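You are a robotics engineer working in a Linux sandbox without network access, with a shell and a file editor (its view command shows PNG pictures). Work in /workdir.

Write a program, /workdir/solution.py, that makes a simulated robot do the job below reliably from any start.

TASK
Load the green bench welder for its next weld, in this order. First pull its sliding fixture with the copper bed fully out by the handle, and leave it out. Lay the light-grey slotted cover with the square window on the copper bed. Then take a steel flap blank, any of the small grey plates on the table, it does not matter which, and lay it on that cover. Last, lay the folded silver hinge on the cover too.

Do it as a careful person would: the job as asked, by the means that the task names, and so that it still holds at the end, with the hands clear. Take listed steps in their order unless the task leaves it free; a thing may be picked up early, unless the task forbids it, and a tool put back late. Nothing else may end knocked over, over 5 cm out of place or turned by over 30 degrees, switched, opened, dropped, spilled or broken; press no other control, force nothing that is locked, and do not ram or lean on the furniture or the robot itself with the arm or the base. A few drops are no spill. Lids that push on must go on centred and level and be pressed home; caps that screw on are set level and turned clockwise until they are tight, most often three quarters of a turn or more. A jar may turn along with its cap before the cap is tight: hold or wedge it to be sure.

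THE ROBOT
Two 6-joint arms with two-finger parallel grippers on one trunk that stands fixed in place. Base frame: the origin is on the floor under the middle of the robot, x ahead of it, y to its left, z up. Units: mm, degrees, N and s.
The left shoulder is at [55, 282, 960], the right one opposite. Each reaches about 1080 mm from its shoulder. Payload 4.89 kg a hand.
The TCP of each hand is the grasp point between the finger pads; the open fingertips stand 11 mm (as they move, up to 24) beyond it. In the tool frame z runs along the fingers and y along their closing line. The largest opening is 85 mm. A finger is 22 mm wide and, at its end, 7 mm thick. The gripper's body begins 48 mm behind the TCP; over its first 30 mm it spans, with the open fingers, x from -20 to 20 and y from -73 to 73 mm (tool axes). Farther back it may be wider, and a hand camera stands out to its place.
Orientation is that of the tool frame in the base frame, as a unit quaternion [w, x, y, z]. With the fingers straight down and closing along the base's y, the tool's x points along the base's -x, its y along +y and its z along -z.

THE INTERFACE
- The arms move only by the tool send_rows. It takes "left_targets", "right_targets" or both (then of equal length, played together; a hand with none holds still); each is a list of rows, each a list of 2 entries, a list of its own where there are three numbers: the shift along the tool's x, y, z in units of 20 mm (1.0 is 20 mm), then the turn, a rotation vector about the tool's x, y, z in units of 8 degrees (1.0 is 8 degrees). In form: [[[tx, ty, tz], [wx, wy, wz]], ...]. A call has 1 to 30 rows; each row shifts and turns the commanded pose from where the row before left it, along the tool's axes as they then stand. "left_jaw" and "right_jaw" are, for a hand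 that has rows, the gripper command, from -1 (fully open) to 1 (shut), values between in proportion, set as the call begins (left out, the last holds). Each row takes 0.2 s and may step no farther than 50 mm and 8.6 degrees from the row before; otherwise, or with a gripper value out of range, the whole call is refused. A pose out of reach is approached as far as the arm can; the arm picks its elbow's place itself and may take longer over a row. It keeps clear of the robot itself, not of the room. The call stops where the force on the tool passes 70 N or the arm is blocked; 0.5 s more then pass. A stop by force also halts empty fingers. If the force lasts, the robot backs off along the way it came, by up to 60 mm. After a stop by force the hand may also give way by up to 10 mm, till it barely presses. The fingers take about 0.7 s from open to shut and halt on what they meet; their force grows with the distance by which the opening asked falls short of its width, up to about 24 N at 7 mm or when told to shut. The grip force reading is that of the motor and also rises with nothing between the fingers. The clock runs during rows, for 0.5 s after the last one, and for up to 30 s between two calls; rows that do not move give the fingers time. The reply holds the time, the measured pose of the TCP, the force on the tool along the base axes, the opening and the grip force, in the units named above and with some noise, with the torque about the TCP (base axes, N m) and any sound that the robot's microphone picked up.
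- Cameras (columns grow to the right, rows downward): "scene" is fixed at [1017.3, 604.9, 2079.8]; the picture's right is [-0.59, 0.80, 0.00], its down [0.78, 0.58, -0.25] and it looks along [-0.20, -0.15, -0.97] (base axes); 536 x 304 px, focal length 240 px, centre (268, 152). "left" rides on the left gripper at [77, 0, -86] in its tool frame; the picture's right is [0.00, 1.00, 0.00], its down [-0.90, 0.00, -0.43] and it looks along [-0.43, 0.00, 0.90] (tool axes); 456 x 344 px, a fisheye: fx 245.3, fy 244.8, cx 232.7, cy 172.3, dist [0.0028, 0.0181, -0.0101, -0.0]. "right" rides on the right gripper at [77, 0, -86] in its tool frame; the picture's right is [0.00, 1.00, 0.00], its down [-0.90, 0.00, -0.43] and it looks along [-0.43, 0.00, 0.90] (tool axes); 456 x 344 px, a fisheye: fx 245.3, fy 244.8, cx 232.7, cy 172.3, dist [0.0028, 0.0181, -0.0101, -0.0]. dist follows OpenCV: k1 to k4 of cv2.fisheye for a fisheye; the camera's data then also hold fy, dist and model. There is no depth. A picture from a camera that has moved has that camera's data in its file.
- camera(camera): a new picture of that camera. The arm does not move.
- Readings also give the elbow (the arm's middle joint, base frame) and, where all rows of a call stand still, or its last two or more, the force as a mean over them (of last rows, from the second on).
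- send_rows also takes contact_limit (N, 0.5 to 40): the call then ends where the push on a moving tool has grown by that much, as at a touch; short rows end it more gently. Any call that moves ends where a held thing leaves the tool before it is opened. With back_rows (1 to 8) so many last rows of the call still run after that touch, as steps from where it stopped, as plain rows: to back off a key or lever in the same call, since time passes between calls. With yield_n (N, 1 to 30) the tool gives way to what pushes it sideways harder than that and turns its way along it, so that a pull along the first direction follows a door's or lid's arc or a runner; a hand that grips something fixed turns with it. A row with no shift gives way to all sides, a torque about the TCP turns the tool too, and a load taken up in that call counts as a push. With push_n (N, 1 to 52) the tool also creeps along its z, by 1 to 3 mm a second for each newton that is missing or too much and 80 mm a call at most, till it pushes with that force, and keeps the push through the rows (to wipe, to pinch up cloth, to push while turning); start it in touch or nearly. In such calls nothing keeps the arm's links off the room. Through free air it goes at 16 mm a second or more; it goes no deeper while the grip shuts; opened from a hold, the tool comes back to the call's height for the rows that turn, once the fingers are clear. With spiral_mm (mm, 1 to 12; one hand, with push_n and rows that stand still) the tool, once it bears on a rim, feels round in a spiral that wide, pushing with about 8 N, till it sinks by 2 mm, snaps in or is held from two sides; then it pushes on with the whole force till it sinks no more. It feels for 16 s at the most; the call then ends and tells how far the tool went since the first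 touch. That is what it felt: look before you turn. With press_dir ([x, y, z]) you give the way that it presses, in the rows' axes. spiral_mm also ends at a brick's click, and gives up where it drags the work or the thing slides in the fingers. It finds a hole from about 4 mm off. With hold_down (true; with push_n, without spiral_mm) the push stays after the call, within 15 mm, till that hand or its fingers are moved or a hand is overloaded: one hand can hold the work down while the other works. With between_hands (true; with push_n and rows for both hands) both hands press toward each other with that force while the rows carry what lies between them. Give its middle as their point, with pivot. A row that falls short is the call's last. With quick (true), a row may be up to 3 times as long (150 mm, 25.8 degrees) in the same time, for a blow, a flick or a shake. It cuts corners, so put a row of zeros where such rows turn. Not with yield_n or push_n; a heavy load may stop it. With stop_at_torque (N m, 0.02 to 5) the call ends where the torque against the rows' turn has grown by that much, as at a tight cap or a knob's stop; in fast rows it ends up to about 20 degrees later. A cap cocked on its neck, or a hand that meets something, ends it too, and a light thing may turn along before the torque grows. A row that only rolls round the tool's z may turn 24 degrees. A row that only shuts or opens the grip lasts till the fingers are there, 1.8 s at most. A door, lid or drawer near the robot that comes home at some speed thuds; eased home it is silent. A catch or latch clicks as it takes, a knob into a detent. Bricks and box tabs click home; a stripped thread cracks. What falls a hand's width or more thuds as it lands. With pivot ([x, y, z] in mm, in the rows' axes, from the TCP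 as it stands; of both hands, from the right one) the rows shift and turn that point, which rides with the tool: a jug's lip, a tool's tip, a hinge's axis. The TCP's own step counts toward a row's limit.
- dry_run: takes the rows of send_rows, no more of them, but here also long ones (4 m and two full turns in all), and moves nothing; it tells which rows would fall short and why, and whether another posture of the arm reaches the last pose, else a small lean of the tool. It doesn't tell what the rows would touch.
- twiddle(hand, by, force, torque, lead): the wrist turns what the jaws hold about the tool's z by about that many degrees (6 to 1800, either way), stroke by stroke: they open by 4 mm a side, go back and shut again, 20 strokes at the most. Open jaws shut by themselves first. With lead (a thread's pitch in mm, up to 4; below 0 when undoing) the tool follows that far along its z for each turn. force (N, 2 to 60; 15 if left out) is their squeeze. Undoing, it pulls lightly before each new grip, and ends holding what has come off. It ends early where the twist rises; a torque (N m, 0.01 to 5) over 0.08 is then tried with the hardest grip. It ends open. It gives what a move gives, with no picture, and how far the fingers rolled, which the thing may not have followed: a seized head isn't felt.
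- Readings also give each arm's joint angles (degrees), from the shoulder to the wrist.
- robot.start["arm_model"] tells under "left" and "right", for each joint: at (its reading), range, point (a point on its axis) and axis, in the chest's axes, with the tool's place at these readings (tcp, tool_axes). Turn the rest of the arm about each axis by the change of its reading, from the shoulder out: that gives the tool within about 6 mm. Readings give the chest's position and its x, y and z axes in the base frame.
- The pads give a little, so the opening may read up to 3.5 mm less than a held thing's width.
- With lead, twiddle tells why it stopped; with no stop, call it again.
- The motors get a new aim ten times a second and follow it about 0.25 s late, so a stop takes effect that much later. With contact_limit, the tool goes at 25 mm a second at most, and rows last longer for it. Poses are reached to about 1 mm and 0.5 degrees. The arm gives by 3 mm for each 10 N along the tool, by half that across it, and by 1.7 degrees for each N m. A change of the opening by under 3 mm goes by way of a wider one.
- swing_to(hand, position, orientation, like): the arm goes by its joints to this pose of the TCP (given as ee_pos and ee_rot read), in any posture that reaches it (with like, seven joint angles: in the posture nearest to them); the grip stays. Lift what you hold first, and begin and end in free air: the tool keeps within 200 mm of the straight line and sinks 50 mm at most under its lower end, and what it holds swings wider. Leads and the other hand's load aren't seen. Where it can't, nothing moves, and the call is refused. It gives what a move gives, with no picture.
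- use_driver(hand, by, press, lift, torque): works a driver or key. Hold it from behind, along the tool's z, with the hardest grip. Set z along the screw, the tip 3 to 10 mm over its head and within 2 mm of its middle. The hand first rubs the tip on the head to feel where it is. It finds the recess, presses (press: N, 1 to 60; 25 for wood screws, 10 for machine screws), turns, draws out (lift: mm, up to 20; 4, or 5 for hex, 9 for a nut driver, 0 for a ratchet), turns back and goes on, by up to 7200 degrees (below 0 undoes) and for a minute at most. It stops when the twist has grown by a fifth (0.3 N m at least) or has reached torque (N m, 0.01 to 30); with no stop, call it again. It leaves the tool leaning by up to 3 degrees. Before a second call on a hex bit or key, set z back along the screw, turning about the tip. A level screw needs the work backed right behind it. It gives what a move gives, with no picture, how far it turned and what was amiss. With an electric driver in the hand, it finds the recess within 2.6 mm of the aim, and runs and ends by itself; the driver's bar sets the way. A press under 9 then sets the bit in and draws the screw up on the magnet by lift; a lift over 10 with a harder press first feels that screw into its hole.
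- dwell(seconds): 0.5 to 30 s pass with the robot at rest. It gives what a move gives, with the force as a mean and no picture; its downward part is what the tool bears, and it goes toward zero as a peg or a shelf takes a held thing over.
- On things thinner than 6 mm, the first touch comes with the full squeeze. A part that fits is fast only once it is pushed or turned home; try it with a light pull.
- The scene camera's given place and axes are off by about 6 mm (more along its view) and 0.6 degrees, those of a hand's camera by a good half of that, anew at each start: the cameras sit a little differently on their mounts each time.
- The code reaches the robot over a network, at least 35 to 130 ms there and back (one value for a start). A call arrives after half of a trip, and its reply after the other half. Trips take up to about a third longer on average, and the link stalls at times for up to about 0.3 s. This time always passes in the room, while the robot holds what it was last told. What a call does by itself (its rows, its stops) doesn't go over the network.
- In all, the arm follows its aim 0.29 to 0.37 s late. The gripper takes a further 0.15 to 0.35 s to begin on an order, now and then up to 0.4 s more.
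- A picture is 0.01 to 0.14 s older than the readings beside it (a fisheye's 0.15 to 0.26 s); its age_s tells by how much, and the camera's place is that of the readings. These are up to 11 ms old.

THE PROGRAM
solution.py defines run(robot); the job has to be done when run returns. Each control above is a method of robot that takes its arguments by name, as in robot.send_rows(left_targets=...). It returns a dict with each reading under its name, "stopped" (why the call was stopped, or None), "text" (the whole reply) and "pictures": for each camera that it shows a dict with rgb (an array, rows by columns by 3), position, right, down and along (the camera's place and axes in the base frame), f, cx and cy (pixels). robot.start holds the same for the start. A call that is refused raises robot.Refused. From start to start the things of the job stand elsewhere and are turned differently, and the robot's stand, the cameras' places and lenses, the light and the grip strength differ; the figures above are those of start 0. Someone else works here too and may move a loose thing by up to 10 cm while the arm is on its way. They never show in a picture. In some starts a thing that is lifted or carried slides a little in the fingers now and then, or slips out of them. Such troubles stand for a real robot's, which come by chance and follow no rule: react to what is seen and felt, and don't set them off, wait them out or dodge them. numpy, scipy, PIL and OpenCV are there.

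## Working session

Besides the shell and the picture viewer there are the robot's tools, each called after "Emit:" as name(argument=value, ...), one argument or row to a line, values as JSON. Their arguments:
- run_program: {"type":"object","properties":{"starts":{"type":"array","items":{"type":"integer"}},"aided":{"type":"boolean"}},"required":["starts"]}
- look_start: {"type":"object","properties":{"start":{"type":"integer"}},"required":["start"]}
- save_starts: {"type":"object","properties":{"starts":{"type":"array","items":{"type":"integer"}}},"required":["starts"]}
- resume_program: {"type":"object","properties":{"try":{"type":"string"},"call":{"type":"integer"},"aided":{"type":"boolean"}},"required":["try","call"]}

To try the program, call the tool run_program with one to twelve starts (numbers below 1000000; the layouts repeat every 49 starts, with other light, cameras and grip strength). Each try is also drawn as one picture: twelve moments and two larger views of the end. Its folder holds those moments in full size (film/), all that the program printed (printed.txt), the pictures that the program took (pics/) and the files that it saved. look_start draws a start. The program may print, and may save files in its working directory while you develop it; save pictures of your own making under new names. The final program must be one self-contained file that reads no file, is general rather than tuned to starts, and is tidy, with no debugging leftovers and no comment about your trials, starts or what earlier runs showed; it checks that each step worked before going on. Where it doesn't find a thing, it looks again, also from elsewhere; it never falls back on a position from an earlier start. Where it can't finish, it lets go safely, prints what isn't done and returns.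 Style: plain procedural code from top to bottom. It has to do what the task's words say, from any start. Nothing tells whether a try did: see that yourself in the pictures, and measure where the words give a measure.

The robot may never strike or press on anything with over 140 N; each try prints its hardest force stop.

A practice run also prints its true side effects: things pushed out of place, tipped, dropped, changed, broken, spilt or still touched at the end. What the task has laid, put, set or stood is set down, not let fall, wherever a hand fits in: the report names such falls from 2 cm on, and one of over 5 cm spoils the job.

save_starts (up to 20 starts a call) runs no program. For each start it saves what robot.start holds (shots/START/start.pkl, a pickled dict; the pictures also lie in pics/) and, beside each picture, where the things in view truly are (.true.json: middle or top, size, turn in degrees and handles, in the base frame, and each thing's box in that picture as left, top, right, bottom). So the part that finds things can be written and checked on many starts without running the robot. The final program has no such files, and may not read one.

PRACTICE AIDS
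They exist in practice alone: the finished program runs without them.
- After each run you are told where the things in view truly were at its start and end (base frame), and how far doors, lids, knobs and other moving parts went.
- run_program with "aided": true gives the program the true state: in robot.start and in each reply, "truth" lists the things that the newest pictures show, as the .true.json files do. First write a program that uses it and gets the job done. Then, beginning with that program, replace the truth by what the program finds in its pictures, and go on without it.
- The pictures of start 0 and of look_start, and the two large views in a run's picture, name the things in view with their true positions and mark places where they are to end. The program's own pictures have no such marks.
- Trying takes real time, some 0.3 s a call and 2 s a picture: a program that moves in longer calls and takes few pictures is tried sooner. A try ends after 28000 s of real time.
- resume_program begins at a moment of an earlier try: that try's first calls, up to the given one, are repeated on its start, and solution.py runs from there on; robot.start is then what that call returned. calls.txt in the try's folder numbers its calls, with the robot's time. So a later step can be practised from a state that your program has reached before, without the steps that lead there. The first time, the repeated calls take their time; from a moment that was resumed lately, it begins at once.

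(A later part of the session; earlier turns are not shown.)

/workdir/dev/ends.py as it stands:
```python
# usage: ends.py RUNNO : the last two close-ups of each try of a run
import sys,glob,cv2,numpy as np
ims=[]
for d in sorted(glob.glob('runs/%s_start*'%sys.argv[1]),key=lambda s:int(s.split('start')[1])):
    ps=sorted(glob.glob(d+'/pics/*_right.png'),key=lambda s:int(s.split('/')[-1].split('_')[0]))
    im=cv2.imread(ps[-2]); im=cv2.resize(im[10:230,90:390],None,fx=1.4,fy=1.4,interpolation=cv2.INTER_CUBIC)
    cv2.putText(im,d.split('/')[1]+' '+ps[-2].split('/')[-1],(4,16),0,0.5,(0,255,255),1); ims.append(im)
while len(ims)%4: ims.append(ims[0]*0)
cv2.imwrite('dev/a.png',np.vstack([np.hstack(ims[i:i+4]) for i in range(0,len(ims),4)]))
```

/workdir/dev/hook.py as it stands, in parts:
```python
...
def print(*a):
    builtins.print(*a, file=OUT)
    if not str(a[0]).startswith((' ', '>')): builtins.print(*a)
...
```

Emit:
run_program(
  starts=[47,48,101,108,115,122,129,136,143,152,159,166],
  aided=false,
)

```text
start 47: the program ran to its end; ended at 301 s after 162 calls; force stops 0; side effects: none; picture: runs/031_start47/film.png
truly, at the start (base frame, mm): welding shuttle middle [1007.0, -40.0, 778.0], slid to 0.0 (shut 0.0, open 105.0); slotted vent cover middle [720.0, 401.0, 754.0], turned 147.0 degrees; welding nest top [1010.0, -40.0, 786.0], turned -90.0 degrees; steel flap blank middle [670.0, -220.0, 751.0], turned 0.0 degrees; butt hinge middle [573.0, -74.0, 753.0], turned -128.0 degrees; steel flap blank middle [1115.0, 865.0, 758.0], turned -33.0 degrees; steel flap blank middle [1091.0, 776.0, 761.0], turned -66.0 degrees; steel flap blank middle [1092.0, 691.0, 757.0], turned -112.0 degrees; steel flap blank middle [1096.0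, 697.0, 757.0], turned -106.0 degrees; steel flap blank middle [1104.0, 714.0, 759.0], turned -107.0 degrees; steel flap blank middle [1112.0, 730.0, 759.0], turned -90.0 degrees; steel flap blank middle [1123.0, 743.0, 758.0], turned -90.0 degrees; steel flap blank middle [1130.0, 758.0, 758.0], turned -109.0 degrees; steel flap blank middle [1130.0, 772.0, 759.0], turned -109.0 degrees; steel flap blank middle [1146.0, 791.0, 759.0], turned -112.0 degrees; steel flap blank middle [924.0, 679.0, 755.0], turned -49.0 degrees
truly, at the end (base frame, mm): welding shuttle middle [902.0, -40.0, 778.0], slid to 105.0 (shut 0.0, open 105.0); slotted vent cover middle [904.0, -42.0, 790.0], turned -180.0 degrees; welding nest top [905.0, -40.0, 786.0], turned -90.0 degrees; steel flap blank middle [917.0, -58.0, 795.0], turned 0.0 degrees; steel flap blank middle [1115.0, 865.0, 758.0], turned -33.0 degrees; steel flap blank middle [1091.0, 776.0, 761.0], turned -66.0 degrees; steel flap blank middle [1092.0, 691.0, 757.0], turned -112.0 degrees; steel flap blank middle [1096.0, 697.0, 757.0], turned -106.0 degrees; steel flap blank middle [1104.0, 714.0, 759.0], turned -107.0 degrees; steel flap blank middle [1112.0, 730.0, 759.0], turned -90.0 degrees; steel flap blank middle [1123.0, 743.0, 758.0], turned -90.0 degrees; steel flap blank middle [1130.0, 758.0, 758.0], turned -109.0 degrees; steel flap blank middle [1130.0, 772.0, 759.0], turned -109.0 degrees; steel flap blank middle [1141.0, 785.0, 759.0], turned -115.0 degrees; steel flap blank middle [1146.0, 791.0, 759.0], turned -112.0 degrees; steel flap blank middle [1015.0, 717.0, 765.0], turned -43.0 degrees
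truly, parts that move: welding shuttle slides from 0 (shut) to 105 (open) mm: 0 at the start, 0 to 105 on the way, 105 at the end
The welder is loaded.

start 48: the program ran to its end; ended at 299 s after 161 calls; force stops 0; side effects: none; picture: runs/031_start48/film.png
truly, at the start (base frame, mm): welding shuttle middle [1107.0, -40.0, 778.0], slid to 0.0 (shut 0.0, open 105.0); slotted vent cover middle [848.0, 294.0, 754.0], turned -168.0 degrees; welding nest top [1110.0, -40.0, 786.0], turned -90.0 degrees; steel flap blank middle [770.0, -220.0, 751.0], turned 0.0 degrees; butt hinge middle [719.0, 82.0, 753.0], turned 50.0 degrees; steel flap blank middle [1052.0, 884.0, 755.0], turned -73.0 degrees; steel flap blank middle [1116.0, 919.0, 756.0], turned -64.0 degrees; steel flap blank middle [1215.0, 865.0, 758.0], turned -33.0 degrees; steel flap blank middle [1173.0, 757.0, 760.0], turned -71.0 degrees; steel flap blank middle [1191.0, 776.0, 761.0], turned -66.0 degrees; steel flap blank middle [1192.0, 691.0, 757.0], turned -112.0 degrees; steel flap blank middle [1196.0, 697.0, 757.0], turned -106.0 degrees; steel flap blank middle [1204.0, 714.0, 759.0], turned -107.0 degrees; steel flap blank middle [1212.0, 729.0, 759.0], turned -90.0 degrees; steel flap blank middle [1223.0, 743.0, 758.0], turned -90.0 degrees; steel flap blank middle [1230.0, 758.0, 758.0], turned -109.0 degrees
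truly, at the end (base frame, mm): welding shuttle middle [1002.0, -40.0, 778.0], slid to 105.0 (shut 0.0, open 105.0); slotted vent cover middle [1004.0, -42.0, 790.0], turned 180.0 degrees; welding nest top [1005.0, -40.0, 786.0], turned -90.0 degrees; steel flap blank middle [1017.0, -86.0, 795.0], turned 0.0 degrees; butt hinge middle [970.0, -58.0, 797.0], turned -2.0 degrees; steel flap blank middle [1215.0, 865.0, 758.0], turned -33.0 degrees; steel flap blank middle [1173.0, 757.0, 760.0], turned -71.0 degrees; steel flap blank middle [1191.0, 776.0, 761.0], turned -66.0 degrees; steel flap blank middle [1192.0, 691.0, 757.0], turned -112.0 degrees; steel flap blank middle [1196.0, 697.0, 757.0], turned -106.0 degrees; steel flap blank middle [1204.0, 714.0, 759.0], turned -107.0 degrees; steel flap blank middle [1212.0, 729.0, 759.0], turned -90.0 degrees; steel flap blank middle [1223.0, 743.0, 758.0], turned -90.0 degrees; steel flap blank middle [1230.0, 758.0, 758.0], turned -109.0 degrees; steel flap blank middle [1230.0, 772.0, 759.0], turned -109.0 degrees; steel flap blank middle [1241.0, 785.0, 759.0], turned -115.0 degrees
truly, parts that move: welding shuttle slides from 0 (shut) to 105 (open) mm: 0 at the start, 0 to 105 on the way, 105 at the end
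The welder is loaded.

start 101: the program ran to its end; ended at 293 s after 156 calls; force stops 0; side effects: none; picture: runs/031_start101/film.png
truly, at the start (base frame, mm): welding shuttle middle [1107.0, -40.0, 778.0], slid to 0.0 (shut 0.0, open 105.0); slotted vent cover middle [796.0, 135.0, 754.0], turned 84.0 degrees; welding nest top [1110.0, -40.0, 786.0], turned -90.0 degrees; steel flap blank middle [770.0, -220.0, 751.0], turned 0.0 degrees; butt hinge middle [681.0, -102.0, 753.0], turned 161.0 degrees; steel flap blank middle [1052.0, 884.0, 755.0], turned -73.0 degrees; steel flap blank middle [1116.0, 919.0, 756.0], turned -64.0 degrees; steel flap blank middle [1215.0, 865.0, 758.0], turned -33.0 degrees; steel flap blank middle [1173.0, 757.0, 760.0], turned -71.0 degrees; steel flap blank middle [1191.0, 776.0, 761.0], turned -66.0 degrees; steel flap blank middle [1192.0, 691.0, 757.0], turned -112.0 degrees; steel flap blank middle [1196.0, 697.0, 757.0], turned -106.0 degrees; steel flap blank middle [1204.0, 714.0, 759.0], turned -107.0 degrees; steel flap blank middle [1212.0, 729.0, 759.0], turned -90.0 degrees; steel flap blank middle [1223.0, 743.0, 758.0], turned -90.0 degrees; steel flap blank middle [1230.0, 758.0, 758.0], turned -109.0 degrees
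truly, at the end (base frame, mm): welding shuttle middle [1002.0, -40.0, 778.0], slid to 105.0 (shut 0.0, open 105.0); slotted vent cover middle [1004.0, -42.0, 790.0], turned -180.0 degrees; welding nest top [1005.0, -40.0, 786.0], turned -90.0 degrees; steel flap blank middle [1019.0, -86.0, 795.0], turned 0.0 degrees; butt hinge middle [971.0, -59.0, 797.0], turned 1.0 degrees; steel flap blank middle [1215.0, 865.0, 758.0], turned -33.0 degrees; steel flap blank middle [1191.0, 776.0, 761.0], turned -66.0 degrees; steel flap blank middle [1196.0, 697.0, 757.0], turned -106.0 degrees; steel flap blank middle [1204.0, 714.0, 759.0], turned -107.0 degrees; steel flap blank middle [1212.0, 729.0, 759.0], turned -90.0 degrees; steel flap blank middle [1223.0, 743.0, 758.0], turned -90.0 degrees; steel flap blank middle [1230.0, 772.0, 759.0], turned -109.0 degrees; steel flap blank middle [1246.0, 791.0, 759.0], turned -112.0 degrees; steel flap blank middle [1115.0, 717.0, 765.0], turned -43.0 degrees; steel flap blank middle [1094.0, 914.0, 765.0], turned -67.0 degrees; steel flap blank middle [1116.0, 923.0, 764.0], turned -58.0 degrees
truly, parts that move: welding shuttle slides from 0 (shut) to 105 (open) mm: 0 at the start, 0 to 105 on the way, 105 at the end
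Trying again: stopped in row 7 (right hand): the held thing left the tool; the commanded pose is now the measured one
The welder is loaded.

start 108: the program ran to its end; ended at 296 s after 159 calls; force stops 0; side effects: none; picture: runs/031_start108/film.png
truly, at the start (base frame, mm): welding shuttle middle [1057.0, -40.0, 778.0], slid to 0.0 (shut 0.0, open 105.0); slotted vent cover middle [742.0, 341.0, 754.0], turned 109.0 degrees; welding nest top [1060.0, -40.0, 786.0], turned -90.0 degrees; steel flap blank middle [720.0, -220.0, 751.0], turned 0.0 degrees; butt hinge middle [797.0, 42.0, 753.0], turned -59.0 degrees; steel flap blank middle [1165.0, 865.0, 758.0], turned -33.0 degrees; steel flap blank middle [1123.0, 757.0, 760.0], turned -71.0 degrees; steel flap blank middle [1141.0, 776.0, 761.0], turned -66.0 degrees; steel flap blank middle [1142.0, 691.0, 757.0], turned -112.0 degrees; steel flap blank middle [1146.0, 697.0, 757.0], turned -106.0 degrees; steel flap blank middle [1154.0, 714.0, 759.0], turned -107.0 degrees; steel flap blank middle [1162.0, 730.0, 759.0], turned -90.0 degrees; steel flap blank middle [1173.0, 743.0, 758.0], turned -90.0 degrees; steel flap blank middle [1180.0, 758.0, 758.0], turned -109.0 degrees; steel flap blank middle [1180.0, 772.0, 759.0], turned -109.0 degrees; steel flap blank middle [1191.0, 785.0, 759.0], turned -115.0 degrees
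truly, at the end (base frame, mm): welding shuttle middle [952.0, -40.0, 778.0], slid to 105.0 (shut 0.0, open 105.0); slotted vent cover middle [954.0, -41.0, 790.0], turned 180.0 degrees; welding nest top [955.0, -40.0, 786.0], turned -90.0 degrees; steel flap blank middle [967.0, -58.0, 795.0], turned 0.0 degrees; steel flap blank middle [1165.0, 865.0, 758.0], turned -33.0 degrees; steel flap blank middle [1123.0, 757.0, 760.0], turned -71.0 degrees; steel flap blank middle [1141.0, 776.0, 761.0], turned -66.0 degrees; steel flap blank middle [1142.0, 691.0, 757.0], turned -112.0 degrees; steel flap blank middle [1146.0, 697.0, 757.0], turned -106.0 degrees; steel flap blank middle [1154.0, 714.0, 759.0], turned -107.0 degrees; steel flap blank middle [1162.0, 730.0, 759.0], turned -90.0 degrees; steel flap blank middle [1173.0, 743.0, 758.0], turned -90.0 degrees; steel flap blank middle [1180.0, 758.0, 758.0], turned -109.0 degrees; steel flap blank middle [1180.0, 772.0, 759.0], turned -109.0 degrees; steel flap blank middle [1191.0, 785.0, 759.0], turned -115.0 degrees; steel flap blank middle [1196.0, 791.0, 759.0], turned -112.0 degrees
truly, parts that move: welding shuttle slides from 0 (shut) to 105 (open) mm: 0 at the start, 0 to 105 on the way, 105 at the end
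The welder is loaded.

start 115: the program ran to its end; ended at 342 s after 189 calls; force stops 0; side effects: none; picture: runs/031_start115/film.png
truly, at the start (base frame, mm): welding shuttle middle [1057.0, -40.0, 778.0], slid to 0.0 (shut 0.0, open 105.0); slotted vent cover middle [826.0, 189.0, 754.0], turned -96.0 degrees; welding nest top [1060.0, -40.0, 786.0], turned -90.0 degrees; steel flap blank middle [720.0, -220.0, 751.0], turned 0.0 degrees; steel flap blank middle [1002.0, 884.0, 755.0], turned -73.0 degrees; steel flap blank middle [1066.0, 919.0, 756.0], turned -64.0 degrees; steel flap blank middle [1165.0, 865.0, 758.0], turned -33.0 degrees; steel flap blank middle [1123.0, 757.0, 760.0], turned -71.0 degrees; steel flap blank middle [1141.0, 776.0, 761.0], turned -66.0 degrees; steel flap blank middle [1142.0, 691.0, 757.0], turned -112.0 degrees; steel flap blank middle [1146.0, 697.0, 757.0], turned -106.0 degrees; steel flap blank middle [1154.0, 714.0, 759.0], turned -107.0 degrees; steel flap blank middle [1162.0, 730.0, 759.0], turned -90.0 degrees; steel flap blank middle [1173.0, 743.0, 758.0], turned -90.0 degrees; steel flap blank middle [1180.0, 758.0, 758.0], turned -109.0 degrees; steel flap blank middle [1180.0, 772.0, 759.0], turned -109.0 degrees
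truly, at the end (base frame, mm): welding shuttle middle [952.0, -40.0, 778.0], slid to 105.0 (shut 0.0, open 105.0); slotted vent cover middle [955.0, -41.0, 790.0], turned -179.0 degrees; welding nest top [955.0, -40.0, 786.0], turned -90.0 degrees; steel flap blank middle [968.0, -56.0, 795.0], turned 1.0 degrees; steel flap blank middle [1165.0, 865.0, 758.0], turned -33.0 degrees; steel flap blank middle [1123.0, 757.0, 760.0], turned -71.0 degrees; steel flap blank middle [1141.0, 776.0, 761.0], turned -66.0 degrees; steel flap blank middle [1142.0, 691.0, 757.0], turned -112.0 degrees; steel flap blank middle [1146.0, 697.0, 757.0], turned -106.0 degrees; steel flap blank middle [1154.0, 714.0, 759.0], turned -107.0 degrees; steel flap blank middle [1162.0, 730.0, 759.0], turned -90.0 degrees; steel flap blank middle [1173.0, 743.0, 758.0], turned -90.0 degrees; steel flap blank middle [1180.0, 758.0, 758.0], turned -109.0 degrees; steel flap blank middle [1180.0, 772.0, 759.0], turned -109.0 degrees; steel flap blank middle [1191.0, 785.0, 759.0], turned -115.0 degrees; steel flap blank middle [1196.0, 791.0, 759.0], turned -112.0 degrees
truly, parts that move: welding shuttle slides from 0 (shut) to 105 (open) mm: 0 at the start, 0 to 105 on the way, 105 at the end
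The welder is loaded.

start 122: the program ran to its end; ended at 312 s after 171 calls; force stops 0; side effects: none; picture: runs/031_start122/film.png
truly, at the start (base frame, mm): welding shuttle middle [1057.0, 10.0, 778.0], slid to 0.0 (shut 0.0, open 105.0); slotted vent cover middle [821.0, 330.0, 754.0], turned 149.0 degrees; welding nest top [1060.0, 10.0, 786.0], turned -90.0 degrees; steel flap blank middle [720.0, -170.0, 751.0], turned 0.0 degrees; butt hinge middle [692.0, 159.0, 753.0], turned 10.0 degrees; steel flap blank middle [1002.0, 934.0, 755.0], turned -73.0 degrees; steel flap blank middle [1066.0, 969.0, 756.0], turned -64.0 degrees; steel flap blank middle [1165.0, 915.0, 758.0], turned -33.0 degrees; steel flap blank middle [1123.0, 807.0, 760.0], turned -71.0 degrees; steel flap blank middle [1142.0, 826.0, 761.0], turned -66.0 degrees; steel flap blank middle [1142.0, 741.0, 757.0], turned -112.0 degrees; steel flap blank middle [1146.0, 747.0, 757.0], turned -106.0 degrees; steel flap blank middle [1154.0, 764.0, 759.0], turned -107.0 degrees; steel flap blank middle [1162.0, 780.0, 759.0], turned -90.0 degrees; steel flap blank middle [1173.0, 793.0, 758.0], turned -90.0 degrees; steel flap blank middle [1180.0, 808.0, 758.0], turned -109.0 degrees
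truly, at the end (base frame, mm): welding shuttle middle [952.0, 10.0, 778.0], slid to 105.0 (shut 0.0, open 105.0); slotted vent cover middle [954.0, 9.0, 790.0], turned 180.0 degrees; welding nest top [955.0, 10.0, 786.0], turned -90.0 degrees; steel flap blank middle [967.0, -7.0, 795.0], turned 1.0 degrees; butt hinge middle [920.0, -7.0, 797.0], turned 0.0 degrees; steel flap blank middle [1165.0, 915.0, 758.0], turned -33.0 degrees; steel flap blank middle [1123.0, 807.0, 760.0], turned -71.0 degrees; steel flap blank middle [1142.0, 826.0, 761.0], turned -66.0 degrees; steel flap blank middle [1142.0, 741.0, 757.0], turned -112.0 degrees; steel flap blank middle [1146.0, 747.0, 757.0], turned -106.0 degrees; steel flap blank middle [1154.0, 764.0, 759.0], turned -107.0 degrees; steel flap blank middle [1162.0, 780.0, 759.0], turned -90.0 degrees; steel flap blank middle [1173.0, 793.0, 758.0], turned -90.0 degrees; steel flap blank middle [1180.0, 808.0, 758.0], turned -109.0 degrees; steel flap blank middle [1180.0, 822.0, 759.0], turned -109.0 degrees; steel flap blank middle [1191.0, 835.0, 759.0], turned -115.0 degrees
truly, parts that move: welding shuttle slides from 0 (shut) to 105 (open) mm: 0 at the start, 0 to 105 on the way, 105 at the end
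The welder is loaded.

start 129: the program ran to its end; ended at 305 s after 167 calls; force stops 0; side effects: none; picture: runs/031_start129/film.png
truly, at the start (base frame, mm): welding shuttle middle [1107.0, -40.0, 778.0], slid to 0.0 (shut 0.0, open 105.0); slotted vent cover middle [759.0, 375.0, 754.0], turned 42.0 degrees; welding nest top [1110.0, -40.0, 786.0], turned -90.0 degrees; steel flap blank middle [770.0, -220.0, 751.0], turned 0.0 degrees; butt hinge middle [657.0, -121.0, 753.0], turned 3.0 degrees; steel flap blank middle [1215.0, 865.0, 758.0], turned -33.0 degrees; steel flap blank middle [1173.0, 757.0, 760.0], turned -71.0 degrees; steel flap blank middle [1191.0, 776.0, 761.0], turned -66.0 degrees; steel flap blank middle [1192.0, 691.0, 757.0], turned -112.0 degrees; steel flap blank middle [1196.0, 697.0, 757.0], turned -106.0 degrees; steel flap blank middle [1204.0, 714.0, 759.0], turned -107.0 degrees; steel flap blank middle [1212.0, 729.0, 759.0], turned -90.0 degrees; steel flap blank middle [1223.0, 743.0, 758.0], turned -90.0 degrees; steel flap blank middle [1230.0, 758.0, 758.0], turned -109.0 degrees; steel flap blank middle [1230.0, 772.0, 759.0], turned -109.0 degrees; steel flap blank middle [1241.0, 785.0, 759.0], turned -115.0 degrees
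truly, at the end (base frame, mm): welding shuttle middle [1002.0, -40.0, 778.0], slid to 105.0 (shut 0.0, open 105.0); slotted vent cover middle [1004.0, -42.0, 790.0], turned -180.0 degrees; welding nest top [1005.0, -40.0, 786.0], turned -90.0 degrees; steel flap blank middle [1018.0, -86.0, 795.0], turned 0.0 degrees; steel flap blank middle [1215.0, 865.0, 758.0], turned -33.0 degrees; steel flap blank middle [1173.0, 757.0, 760.0], turned -71.0 degrees; steel flap blank middle [1191.0, 776.0, 761.0], turned -66.0 degrees; steel flap blank middle [1192.0, 691.0, 757.0], turned -112.0 degrees; steel flap blank middle [1196.0, 697.0, 757.0], turned -106.0 degrees; steel flap blank middle [1204.0, 714.0, 759.0], turned -107.0 degrees; steel flap blank middle [1212.0, 729.0, 759.0], turned -90.0 degrees; steel flap blank middle [1223.0, 743.0, 758.0], turned -90.0 degrees; steel flap blank middle [1230.0, 758.0, 758.0], turned -109.0 degrees; steel flap blank middle [1230.0, 772.0, 759.0], turned -109.0 degrees; steel flap blank middle [1241.0, 785.0, 759.0], turned -115.0 degrees; steel flap blank middle [1246.0, 791.0, 759.0], turned -112.0 degrees
truly, parts that move: welding shuttle slides from 0 (shut) to 105 (open) mm: 0 at the start, 0 to 105 on the way, 105 at the end
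The welder is loaded.

start 136: the program ran to its end; ended at 306 s after 168 calls; force stops 0; side effects: none; picture: runs/031_start136/film.png
truly, at the start (base frame, mm): welding shuttle middle [1007.0, -90.0, 778.0], slid to 0.0 (shut 0.0, open 105.0); slotted vent cover middle [791.0, 52.0, 754.0], turned 151.0 degrees; welding nest top [1010.0, -90.0, 786.0], turned -90.0 degrees; steel flap blank middle [670.0, -270.0, 751.0], turned 0.0 degrees; butt hinge middle [650.0, 42.0, 753.0], turned 49.0 degrees; steel flap blank middle [1016.0, 869.0, 756.0], turned -64.0 degrees; steel flap blank middle [1115.0, 815.0, 758.0], turned -33.0 degrees; steel flap blank middle [1073.0, 707.0, 760.0], turned -71.0 degrees; steel flap blank middle [1091.0, 726.0, 761.0], turned -66.0 degrees; steel flap blank middle [1092.0, 641.0, 757.0], turned -112.0 degrees; steel flap blank middle [1096.0, 647.0, 757.0], turned -106.0 degrees; steel flap blank middle [1104.0, 664.0, 759.0], turned -107.0 degrees; steel flap blank middle [1112.0, 680.0, 759.0], turned -90.0 degrees; steel flap blank middle [1123.0, 693.0, 758.0], turned -90.0 degrees; steel flap blank middle [1130.0, 708.0, 758.0], turned -109.0 degrees; steel flap blank middle [1130.0, 722.0, 759.0], turned -109.0 degrees
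truly, at the end (base frame, mm): welding shuttle middle [902.0, -90.0, 778.0], slid to 105.0 (shut 0.0, open 105.0); slotted vent cover middle [904.0, -92.0, 790.0], turned 180.0 degrees; welding nest top [905.0, -90.0, 786.0], turned -90.0 degrees; steel flap blank middle [916.0, -108.0, 795.0], turned 0.0 degrees; butt hinge middle [865.0, -108.0, 797.0], turned 0.0 degrees; steel flap blank middle [1115.0, 815.0, 758.0], turned -33.0 degrees; steel flap blank middle [1091.0, 726.0, 761.0], turned -66.0 degrees; steel flap blank middle [1096.0, 647.0, 757.0], turned -106.0 degrees; steel flap blank middle [1104.0, 664.0, 759.0], turned -107.0 degrees; steel flap blank middle [1112.0, 680.0, 759.0], turned -90.0 degrees; steel flap blank middle [1123.0, 693.0, 758.0], turned -90.0 degrees; steel flap blank middle [1130.0, 708.0, 758.0], turned -109.0 degrees; steel flap blank middle [1130.0, 722.0, 759.0], turned -109.0 degrees; steel flap blank middle [1146.0, 741.0, 759.0], turned -112.0 degrees; steel flap blank middle [1015.0, 667.0, 765.0], turned -43.0 degrees; steel flap blank middle [952.0, 838.0, 761.0], turned -44.0 degrees
truly, parts that move: welding shuttle slides from 0 (shut) to 105 (open) mm: 0 at the start, 0 to 105 on the way, 105 at the end
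The welder is loaded.

start 143: the program ran to its end; ended at 324 s after 170 calls; force stops 0; side effects: none; picture: runs/031_start143/film.png
truly, at the start (base frame, mm): welding shuttle middle [1057.0, -90.0, 778.0], slid to 0.0 (shut 0.0, open 105.0); slotted vent cover middle [807.0, 412.0, 754.0], turned -123.0 degrees; welding nest top [1060.0, -90.0, 786.0], turned -90.0 degrees; steel flap blank middle [720.0, -270.0, 751.0], turned 0.0 degrees; butt hinge middle [640.0, 92.0, 753.0], turned 156.0 degrees; steel flap blank middle [1002.0, 834.0, 755.0], turned -73.0 degrees; steel flap blank middle [1066.0, 869.0, 756.0], turned -64.0 degrees; steel flap blank middle [1165.0, 815.0, 758.0], turned -33.0 degrees; steel flap blank middle [1123.0, 707.0, 760.0], turned -71.0 degrees; steel flap blank middle [1141.0, 726.0, 761.0], turned -66.0 degrees; steel flap blank middle [1142.0, 641.0, 757.0], turned -112.0 degrees; steel flap blank middle [1146.0, 647.0, 757.0], turned -106.0 degrees; steel flap blank middle [1154.0, 664.0, 759.0], turned -107.0 degrees; steel flap blank middle [1162.0, 680.0, 759.0], turned -90.0 degrees; steel flap blank middle [1173.0, 693.0, 758.0], turned -90.0 degrees; steel flap blank middle [1180.0, 708.0, 758.0], turned -109.0 degrees
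truly, at the end (base frame, mm): welding shuttle middle [952.0, -90.0, 778.0], slid to 105.0 (shut 0.0, open 105.0); slotted vent cover middle [954.0, -92.0, 790.0], turned 180.0 degrees; welding nest top [955.0, -90.0, 786.0], turned -90.0 degrees; steel flap blank middle [966.0, -108.0, 795.0], turned 0.0 degrees; steel flap blank middle [1165.0, 815.0, 758.0], turned -33.0 degrees; steel flap blank middle [1091.0, 693.0, 759.0], turned -82.0 degrees; steel flap blank middle [1123.0, 707.0, 760.0], turned -71.0 degrees; steel flap blank middle [1141.0, 726.0, 761.0], turned -66.0 degrees; steel flap blank middle [1142.0, 641.0, 757.0], turned -112.0 degrees; steel flap blank middle [1146.0, 647.0, 757.0], turned -106.0 degrees; steel flap blank middle [1154.0, 664.0, 759.0], turned -107.0 degrees; steel flap blank middle [1162.0, 680.0, 759.0], turned -90.0 degrees; steel flap blank middle [1173.0, 693.0, 758.0], turned -90.0 degrees; steel flap blank middle [1180.0, 708.0, 758.0], turned -109.0 degrees; steel flap blank middle [1180.0, 722.0, 759.0], turned -109.0 degrees; steel flap blank middle [1191.0, 735.0, 759.0], turned -115.0 degrees
truly, parts that move: welding shuttle slides from 0 (shut) to 105 (open) mm: 0 at the start, 0 to 105 on the way, 105 at the end
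The welder is loaded.

start 152: the program ran to its end; ended at 349 s after 196 calls; force stops 0; side effects: none; picture: runs/031_start152/film.png
truly, at the start (base frame, mm): welding shuttle middle [1057.0, 10.0, 778.0], slid to 0.0 (shut 0.0, open 105.0); slotted vent cover middle [811.0, 500.0, 754.0], turned 136.0 degrees; welding nest top [1060.0, 10.0, 786.0], turned -90.0 degrees; steel flap blank middle [720.0, -170.0, 751.0], turned 0.0 degrees; butt hinge middle [813.0, 141.0, 753.0], turned 14.0 degrees; steel flap blank middle [1002.0, 934.0, 755.0], turned -73.0 degrees; steel flap blank middle [1066.0, 969.0, 756.0], turned -64.0 degrees; steel flap blank middle [1165.0, 915.0, 758.0], turned -33.0 degrees; steel flap blank middle [1123.0, 807.0, 760.0], turned -71.0 degrees; steel flap blank middle [1142.0, 826.0, 761.0], turned -66.0 degrees; steel flap blank middle [1142.0, 741.0, 757.0], turned -112.0 degrees; steel flap blank middle [1146.0, 747.0, 757.0], turned -106.0 degrees; steel flap blank middle [1154.0, 764.0, 759.0], turned -107.0 degrees; steel flap blank middle [1162.0, 780.0, 759.0], turned -90.0 degrees; steel flap blank middle [1173.0, 793.0, 758.0], turned -90.0 degrees; steel flap blank middle [1180.0, 808.0, 758.0], turned -109.0 degrees
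truly, at the end (base frame, mm): welding shuttle middle [952.0, 10.0, 778.0], slid to 104.8 (shut 0.0, open 105.0); slotted vent cover middle [954.0, 11.0, 790.0], turned 180.0 degrees; welding nest top [955.0, 10.0, 786.0], turned -90.0 degrees; steel flap blank middle [968.0, -5.0, 795.0], turned 0.0 degrees; butt hinge middle [921.0, -5.0, 797.0], turned 0.0 degrees; steel flap blank middle [1165.0, 915.0, 758.0], turned -33.0 degrees; steel flap blank middle [1123.0, 807.0, 760.0], turned -71.0 degrees; steel flap blank middle [1142.0, 826.0, 761.0], turned -66.0 degrees; steel flap blank middle [1142.0, 741.0, 757.0], turned -112.0 degrees; steel flap blank middle [1146.0, 747.0, 757.0], turned -106.0 degrees; steel flap blank middle [1154.0, 764.0, 759.0], turned -107.0 degrees; steel flap blank middle [1162.0, 780.0, 759.0], turned -90.0 degrees; steel flap blank middle [1173.0, 793.0, 758.0], turned -90.0 degrees; steel flap blank middle [1180.0, 808.0, 758.0], turned -109.0 degrees; steel flap blank middle [1180.0, 822.0, 759.0], turned -109.0 degrees; steel flap blank middle [1191.0, 835.0, 759.0], turned -115.0 degrees
truly, parts that move: welding shuttle slides from 0 (shut) to 105 (open) mm: 0 at the start, 0 to 105 on the way, 104.8 at the end
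The welder is loaded.

start 159: the program ran to its end; ended at 309 s after 158 calls; force stops 0; side effects: none; picture: runs/031_start159/film.png
truly, at the start (base frame, mm): welding shuttle middle [1107.0, -40.0, 778.0], slid to 0.0 (shut 0.0, open 105.0); slotted vent cover middle [715.0, 437.0, 754.0], turned -166.0 degrees; welding nest top [1110.0, -40.0, 786.0], turned -90.0 degrees; steel flap blank middle [770.0, -220.0, 751.0], turned 0.0 degrees; butt hinge middle [826.0, 31.0, 753.0], turned 78.0 degrees; steel flap blank middle [1116.0, 919.0, 756.0], turned -64.0 degrees; steel flap blank middle [1215.0, 865.0, 758.0], turned -33.0 degrees; steel flap blank middle [1173.0, 757.0, 760.0], turned -71.0 degrees; steel flap blank middle [1191.0, 776.0, 761.0], turned -66.0 degrees; steel flap blank middle [1192.0, 691.0, 757.0], turned -112.0 degrees; steel flap blank middle [1196.0, 697.0, 757.0], turned -106.0 degrees; steel flap blank middle [1204.0, 714.0, 759.0], turned -107.0 degrees; steel flap blank middle [1212.0, 729.0, 759.0], turned -90.0 degrees; steel flap blank middle [1223.0, 743.0, 758.0], turned -90.0 degrees; steel flap blank middle [1230.0, 758.0, 758.0], turned -109.0 degrees; steel flap blank middle [1230.0, 772.0, 759.0], turned -109.0 degrees
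truly, at the end (base frame, mm): welding shuttle middle [1002.0, -40.0, 778.0], slid to 105.0 (shut 0.0, open 105.0); slotted vent cover middle [1005.0, -41.0, 790.0], turned -179.0 degrees; welding nest top [1005.0, -40.0, 786.0], turned -90.0 degrees; steel flap blank middle [1020.0, -85.0, 795.0], turned 1.0 degrees; steel flap blank middle [1215.0, 865.0, 758.0], turned -33.0 degrees; steel flap blank middle [1191.0, 776.0, 761.0], turned -66.0 degrees; steel flap blank middle [1192.0, 691.0, 757.0], turned -112.0 degrees; steel flap blank middle [1196.0, 697.0, 757.0], turned -106.0 degrees; steel flap blank middle [1204.0, 714.0, 759.0], turned -107.0 degrees; steel flap blank middle [1212.0, 729.0, 759.0], turned -90.0 degrees; steel flap blank middle [1223.0, 743.0, 758.0], turned -90.0 degrees; steel flap blank middle [1230.0, 758.0, 758.0], turned -109.0 degrees; steel flap blank middle [1230.0, 772.0, 759.0], turned -109.0 degrees; steel flap blank middle [1241.0, 785.0, 759.0], turned -115.0 degrees; steel flap blank middle [1246.0, 791.0, 759.0], turned -112.0 degrees; steel flap blank middle [1115.0, 717.0, 765.0], turned -43.0 degrees
truly, parts that move: welding shuttle slides from 0 (shut) to 105 (open) mm: 0 at the start, 0 to 105 on the way, 105 at the end
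The welder is loaded.

start 166: the program ran to its end; ended at 356 s after 198 calls; force stops 0; side effects: none; picture: runs/031_start166/film.png
truly, at the start (base frame, mm): welding shuttle middle [1107.0, -40.0, 778.0], slid to 0.0 (shut 0.0, open 105.0); slotted vent cover middle [792.0, 190.0, 754.0], turned 73.0 degrees; welding nest top [1110.0, -40.0, 786.0], turned -90.0 degrees; steel flap blank middle [770.0, -220.0, 751.0], turned 0.0 degrees; butt hinge middle [733.0, -60.0, 753.0], turned -69.0 degrees; steel flap blank middle [1052.0, 884.0, 755.0], turned -73.0 degrees; steel flap blank middle [1116.0, 919.0, 756.0], turned -64.0 degrees; steel flap blank middle [1215.0, 865.0, 758.0], turned -33.0 degrees; steel flap blank middle [1191.0, 776.0, 761.0], turned -66.0 degrees; steel flap blank middle [1196.0, 697.0, 757.0], turned -106.0 degrees; steel flap blank middle [1204.0, 714.0, 759.0], turned -107.0 degrees; steel flap blank middle [1212.0, 729.0, 759.0], turned -90.0 degrees; steel flap blank middle [1223.0, 743.0, 758.0], turned -90.0 degrees; steel flap blank middle [1230.0, 758.0, 758.0], turned -109.0 degrees; steel flap blank middle [1230.0, 772.0, 759.0], turned -109.0 degrees; steel flap blank middle [1241.0, 785.0, 759.0], turned -115.0 degrees
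truly, at the end (base frame, mm): welding shuttle middle [1002.0, -40.0, 778.0], slid to 105.0 (shut 0.0, open 105.0); slotted vent cover middle [1004.0, -42.0, 790.0], turned 180.0 degrees; welding nest top [1005.0, -40.0, 786.0], turned -90.0 degrees; steel flap blank middle [1019.0, -84.0, 795.0], turned 0.0 degrees; steel flap blank middle [1215.0, 865.0, 758.0], turned -33.0 degrees; steel flap blank middle [1191.0, 776.0, 761.0], turned -66.0 degrees; steel flap blank middle [1196.0, 697.0, 757.0], turned -106.0 degrees; steel flap blank middle [1204.0, 714.0, 759.0], turned -107.0 degrees; steel flap blank middle [1212.0, 729.0, 759.0], turned -90.0 degrees; steel flap blank middle [1223.0, 743.0, 758.0], turned -90.0 degrees; steel flap blank middle [1230.0, 772.0, 759.0], turned -109.0 degrees; steel flap blank middle [1246.0, 791.0, 759.0], turned -112.0 degrees; steel flap blank middle [1115.0, 717.0, 765.0], turned -43.0 degrees; steel flap blank middle [1070.0, 904.0, 764.0], turned -62.0 degrees; steel flap blank middle [1084.0, 903.0, 764.0], turned -54.0 degrees; steel flap blank middle [1094.0, 914.0, 765.0], turned -67.0 degrees
truly, parts that move: welding shuttle slides from 0 (shut) to 105 (open) mm: 0 at the start, 0 to 105 on the way, 105 at the end
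The welder is loaded.
```

```bash
cd /workdir && cmp solution.py dev/main.py && cmp solution.py runs/031_start166/solution.py && echo same && python3 dev/ends.py 031 && grep -H "" runs/031_*/printed.txt | cut -c1-170 && grep -n -i -E "truth|open\(|pickle|debug|trial|hook" solution.py; sed -n 70,125p runs/031_start101/calls.txt | tr '\n' ';' | cut -c1-1500
```

```text
same
runs/031_start101/printed.txt:Trying again: stopped in row 7 (right hand): the held thing left the tool; the commanded pose is now the measured one
runs/031_start101/printed.txt:The welder is loaded.
runs/031_start108/printed.txt:The welder is loaded.
runs/031_start115/printed.txt:The welder is loaded.
runs/031_start122/printed.txt:The welder is loaded.
runs/031_start129/printed.txt:The welder is loaded.
runs/031_start136/printed.txt:The welder is loaded.
runs/031_start143/printed.txt:The welder is loaded.
runs/031_start152/printed.txt:The welder is loaded.
runs/031_start159/printed.txt:The welder is loaded.
runs/031_start166/printed.txt:The welder is loaded.
runs/031_start47/printed.txt:The welder is loaded.
runs/031_start48/printed.txt:The welder is loaded.
70 138.9 s send_rows;71 140.2 s send_rows;72 142.4 s send_rows;73 144.1 s send_rows;74 144.2 s camera;75 152.4 s send_rows;76 154.2 s send_rows;77 154.3 s camera;78 156.9 s send_rows;79 158.0 s send_rows;80 159.2 s send_rows;81 159.3 s camera;82 163.3 s send_rows;83 165.1 s send_rows;84 166.4 s send_rows;85 167.7 s send_rows;86 169.1 s send_rows;87 171.1 s send_rows;88 172.8 s send_rows;89 176.8 s send_rows;90 176.9 s camera;91 180.6 s send_rows;92 180.7 s camera;93 185.7 s send_rows;94 185.8 s camera;95 187.8 s send_rows;96 188.0 s camera;97 189.2 s send_rows;98 190.3 s send_rows;99 191.4 s send_rows;100 193.8 s send_rows;101 195.1 s send_rows;102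 197.3 s send_rows;103 199.6 s send_rows;104 201.2 s send_rows;105 202.9 s send_rows;106 204.7 s send_rows;107 206.8 s send_rows;108 206.9 s camera;109 209.7 s send_rows;110 209.8 s camera;111 211.8 s send_rows;112 211.9 s camera;113 213.2 s send_rows;114 214.3 s send_rows;115 215.4 s send_rows;116 218.1 s send_rows;117 219.4 s send_rows;118 221.5 s send_rows;119 223.6 s send_rows;120 223.7 s camera;121 228.0 s send_rows;122 228.1 s camera;123 230.2 s send_rows;124 232.0 s send_rows;125 233.7 s send_rows;
```

View /workdir/dev/a.png

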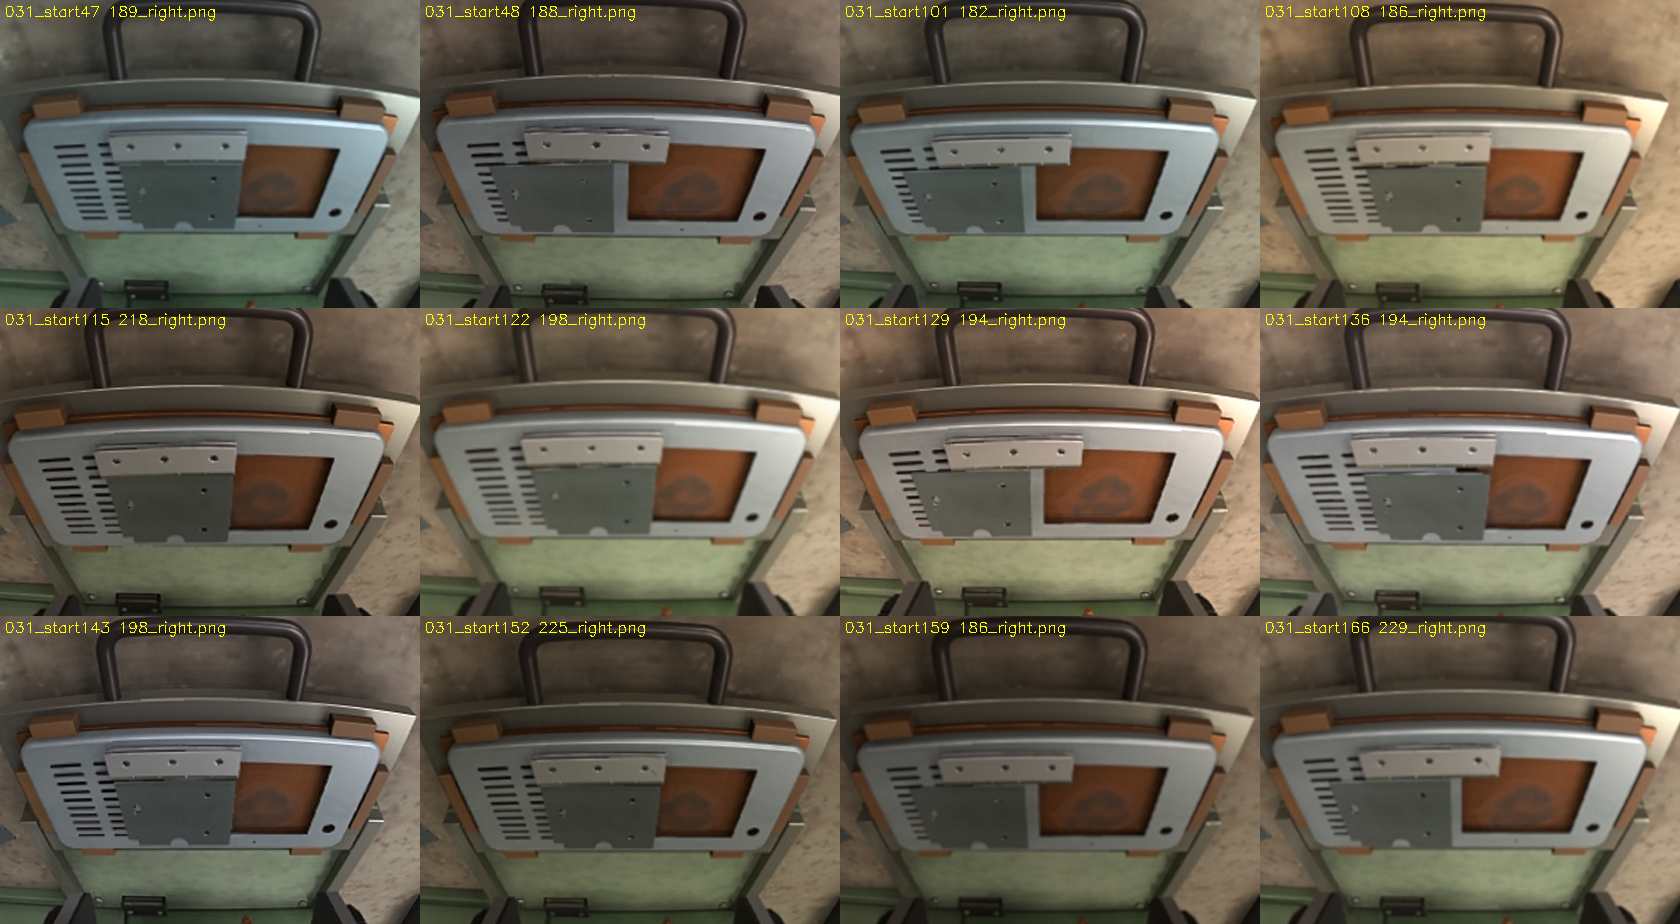

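```bash
cd /workdir && python3 - <<'E'
import glob,cv2,json,numpy as np
ps=sorted(glob.glob('runs/031_start101/pics/*_right.png'),key=lambda s:int(s.split('/')[-1].split('_')[0]))
cams=[l.split() for l in open('runs/031_start101/calls.txt') if 'camera' in l]
allp=sorted([p for p in glob.glob('runs/031_start101/pics/*.png') if not p.split('/')[-1].startswith('000')],key=lambda s:int(s.split('/')[-1].split('_')[0]))
print(len(cams),len(allp))
ims=[]
for c,p in zip(cams,allp):
    if int(c[0]) in (96,108,112):
        im=cv2.imread(p); cv2.putText(im,'call %s %s s'%(c[0],c[1]),(4,16),0,0.5,(0,255,255),1); ims.append(im)
cv2.imwrite('dev/b.png',np.hstack(ims))
E
```

```text
50 50
```

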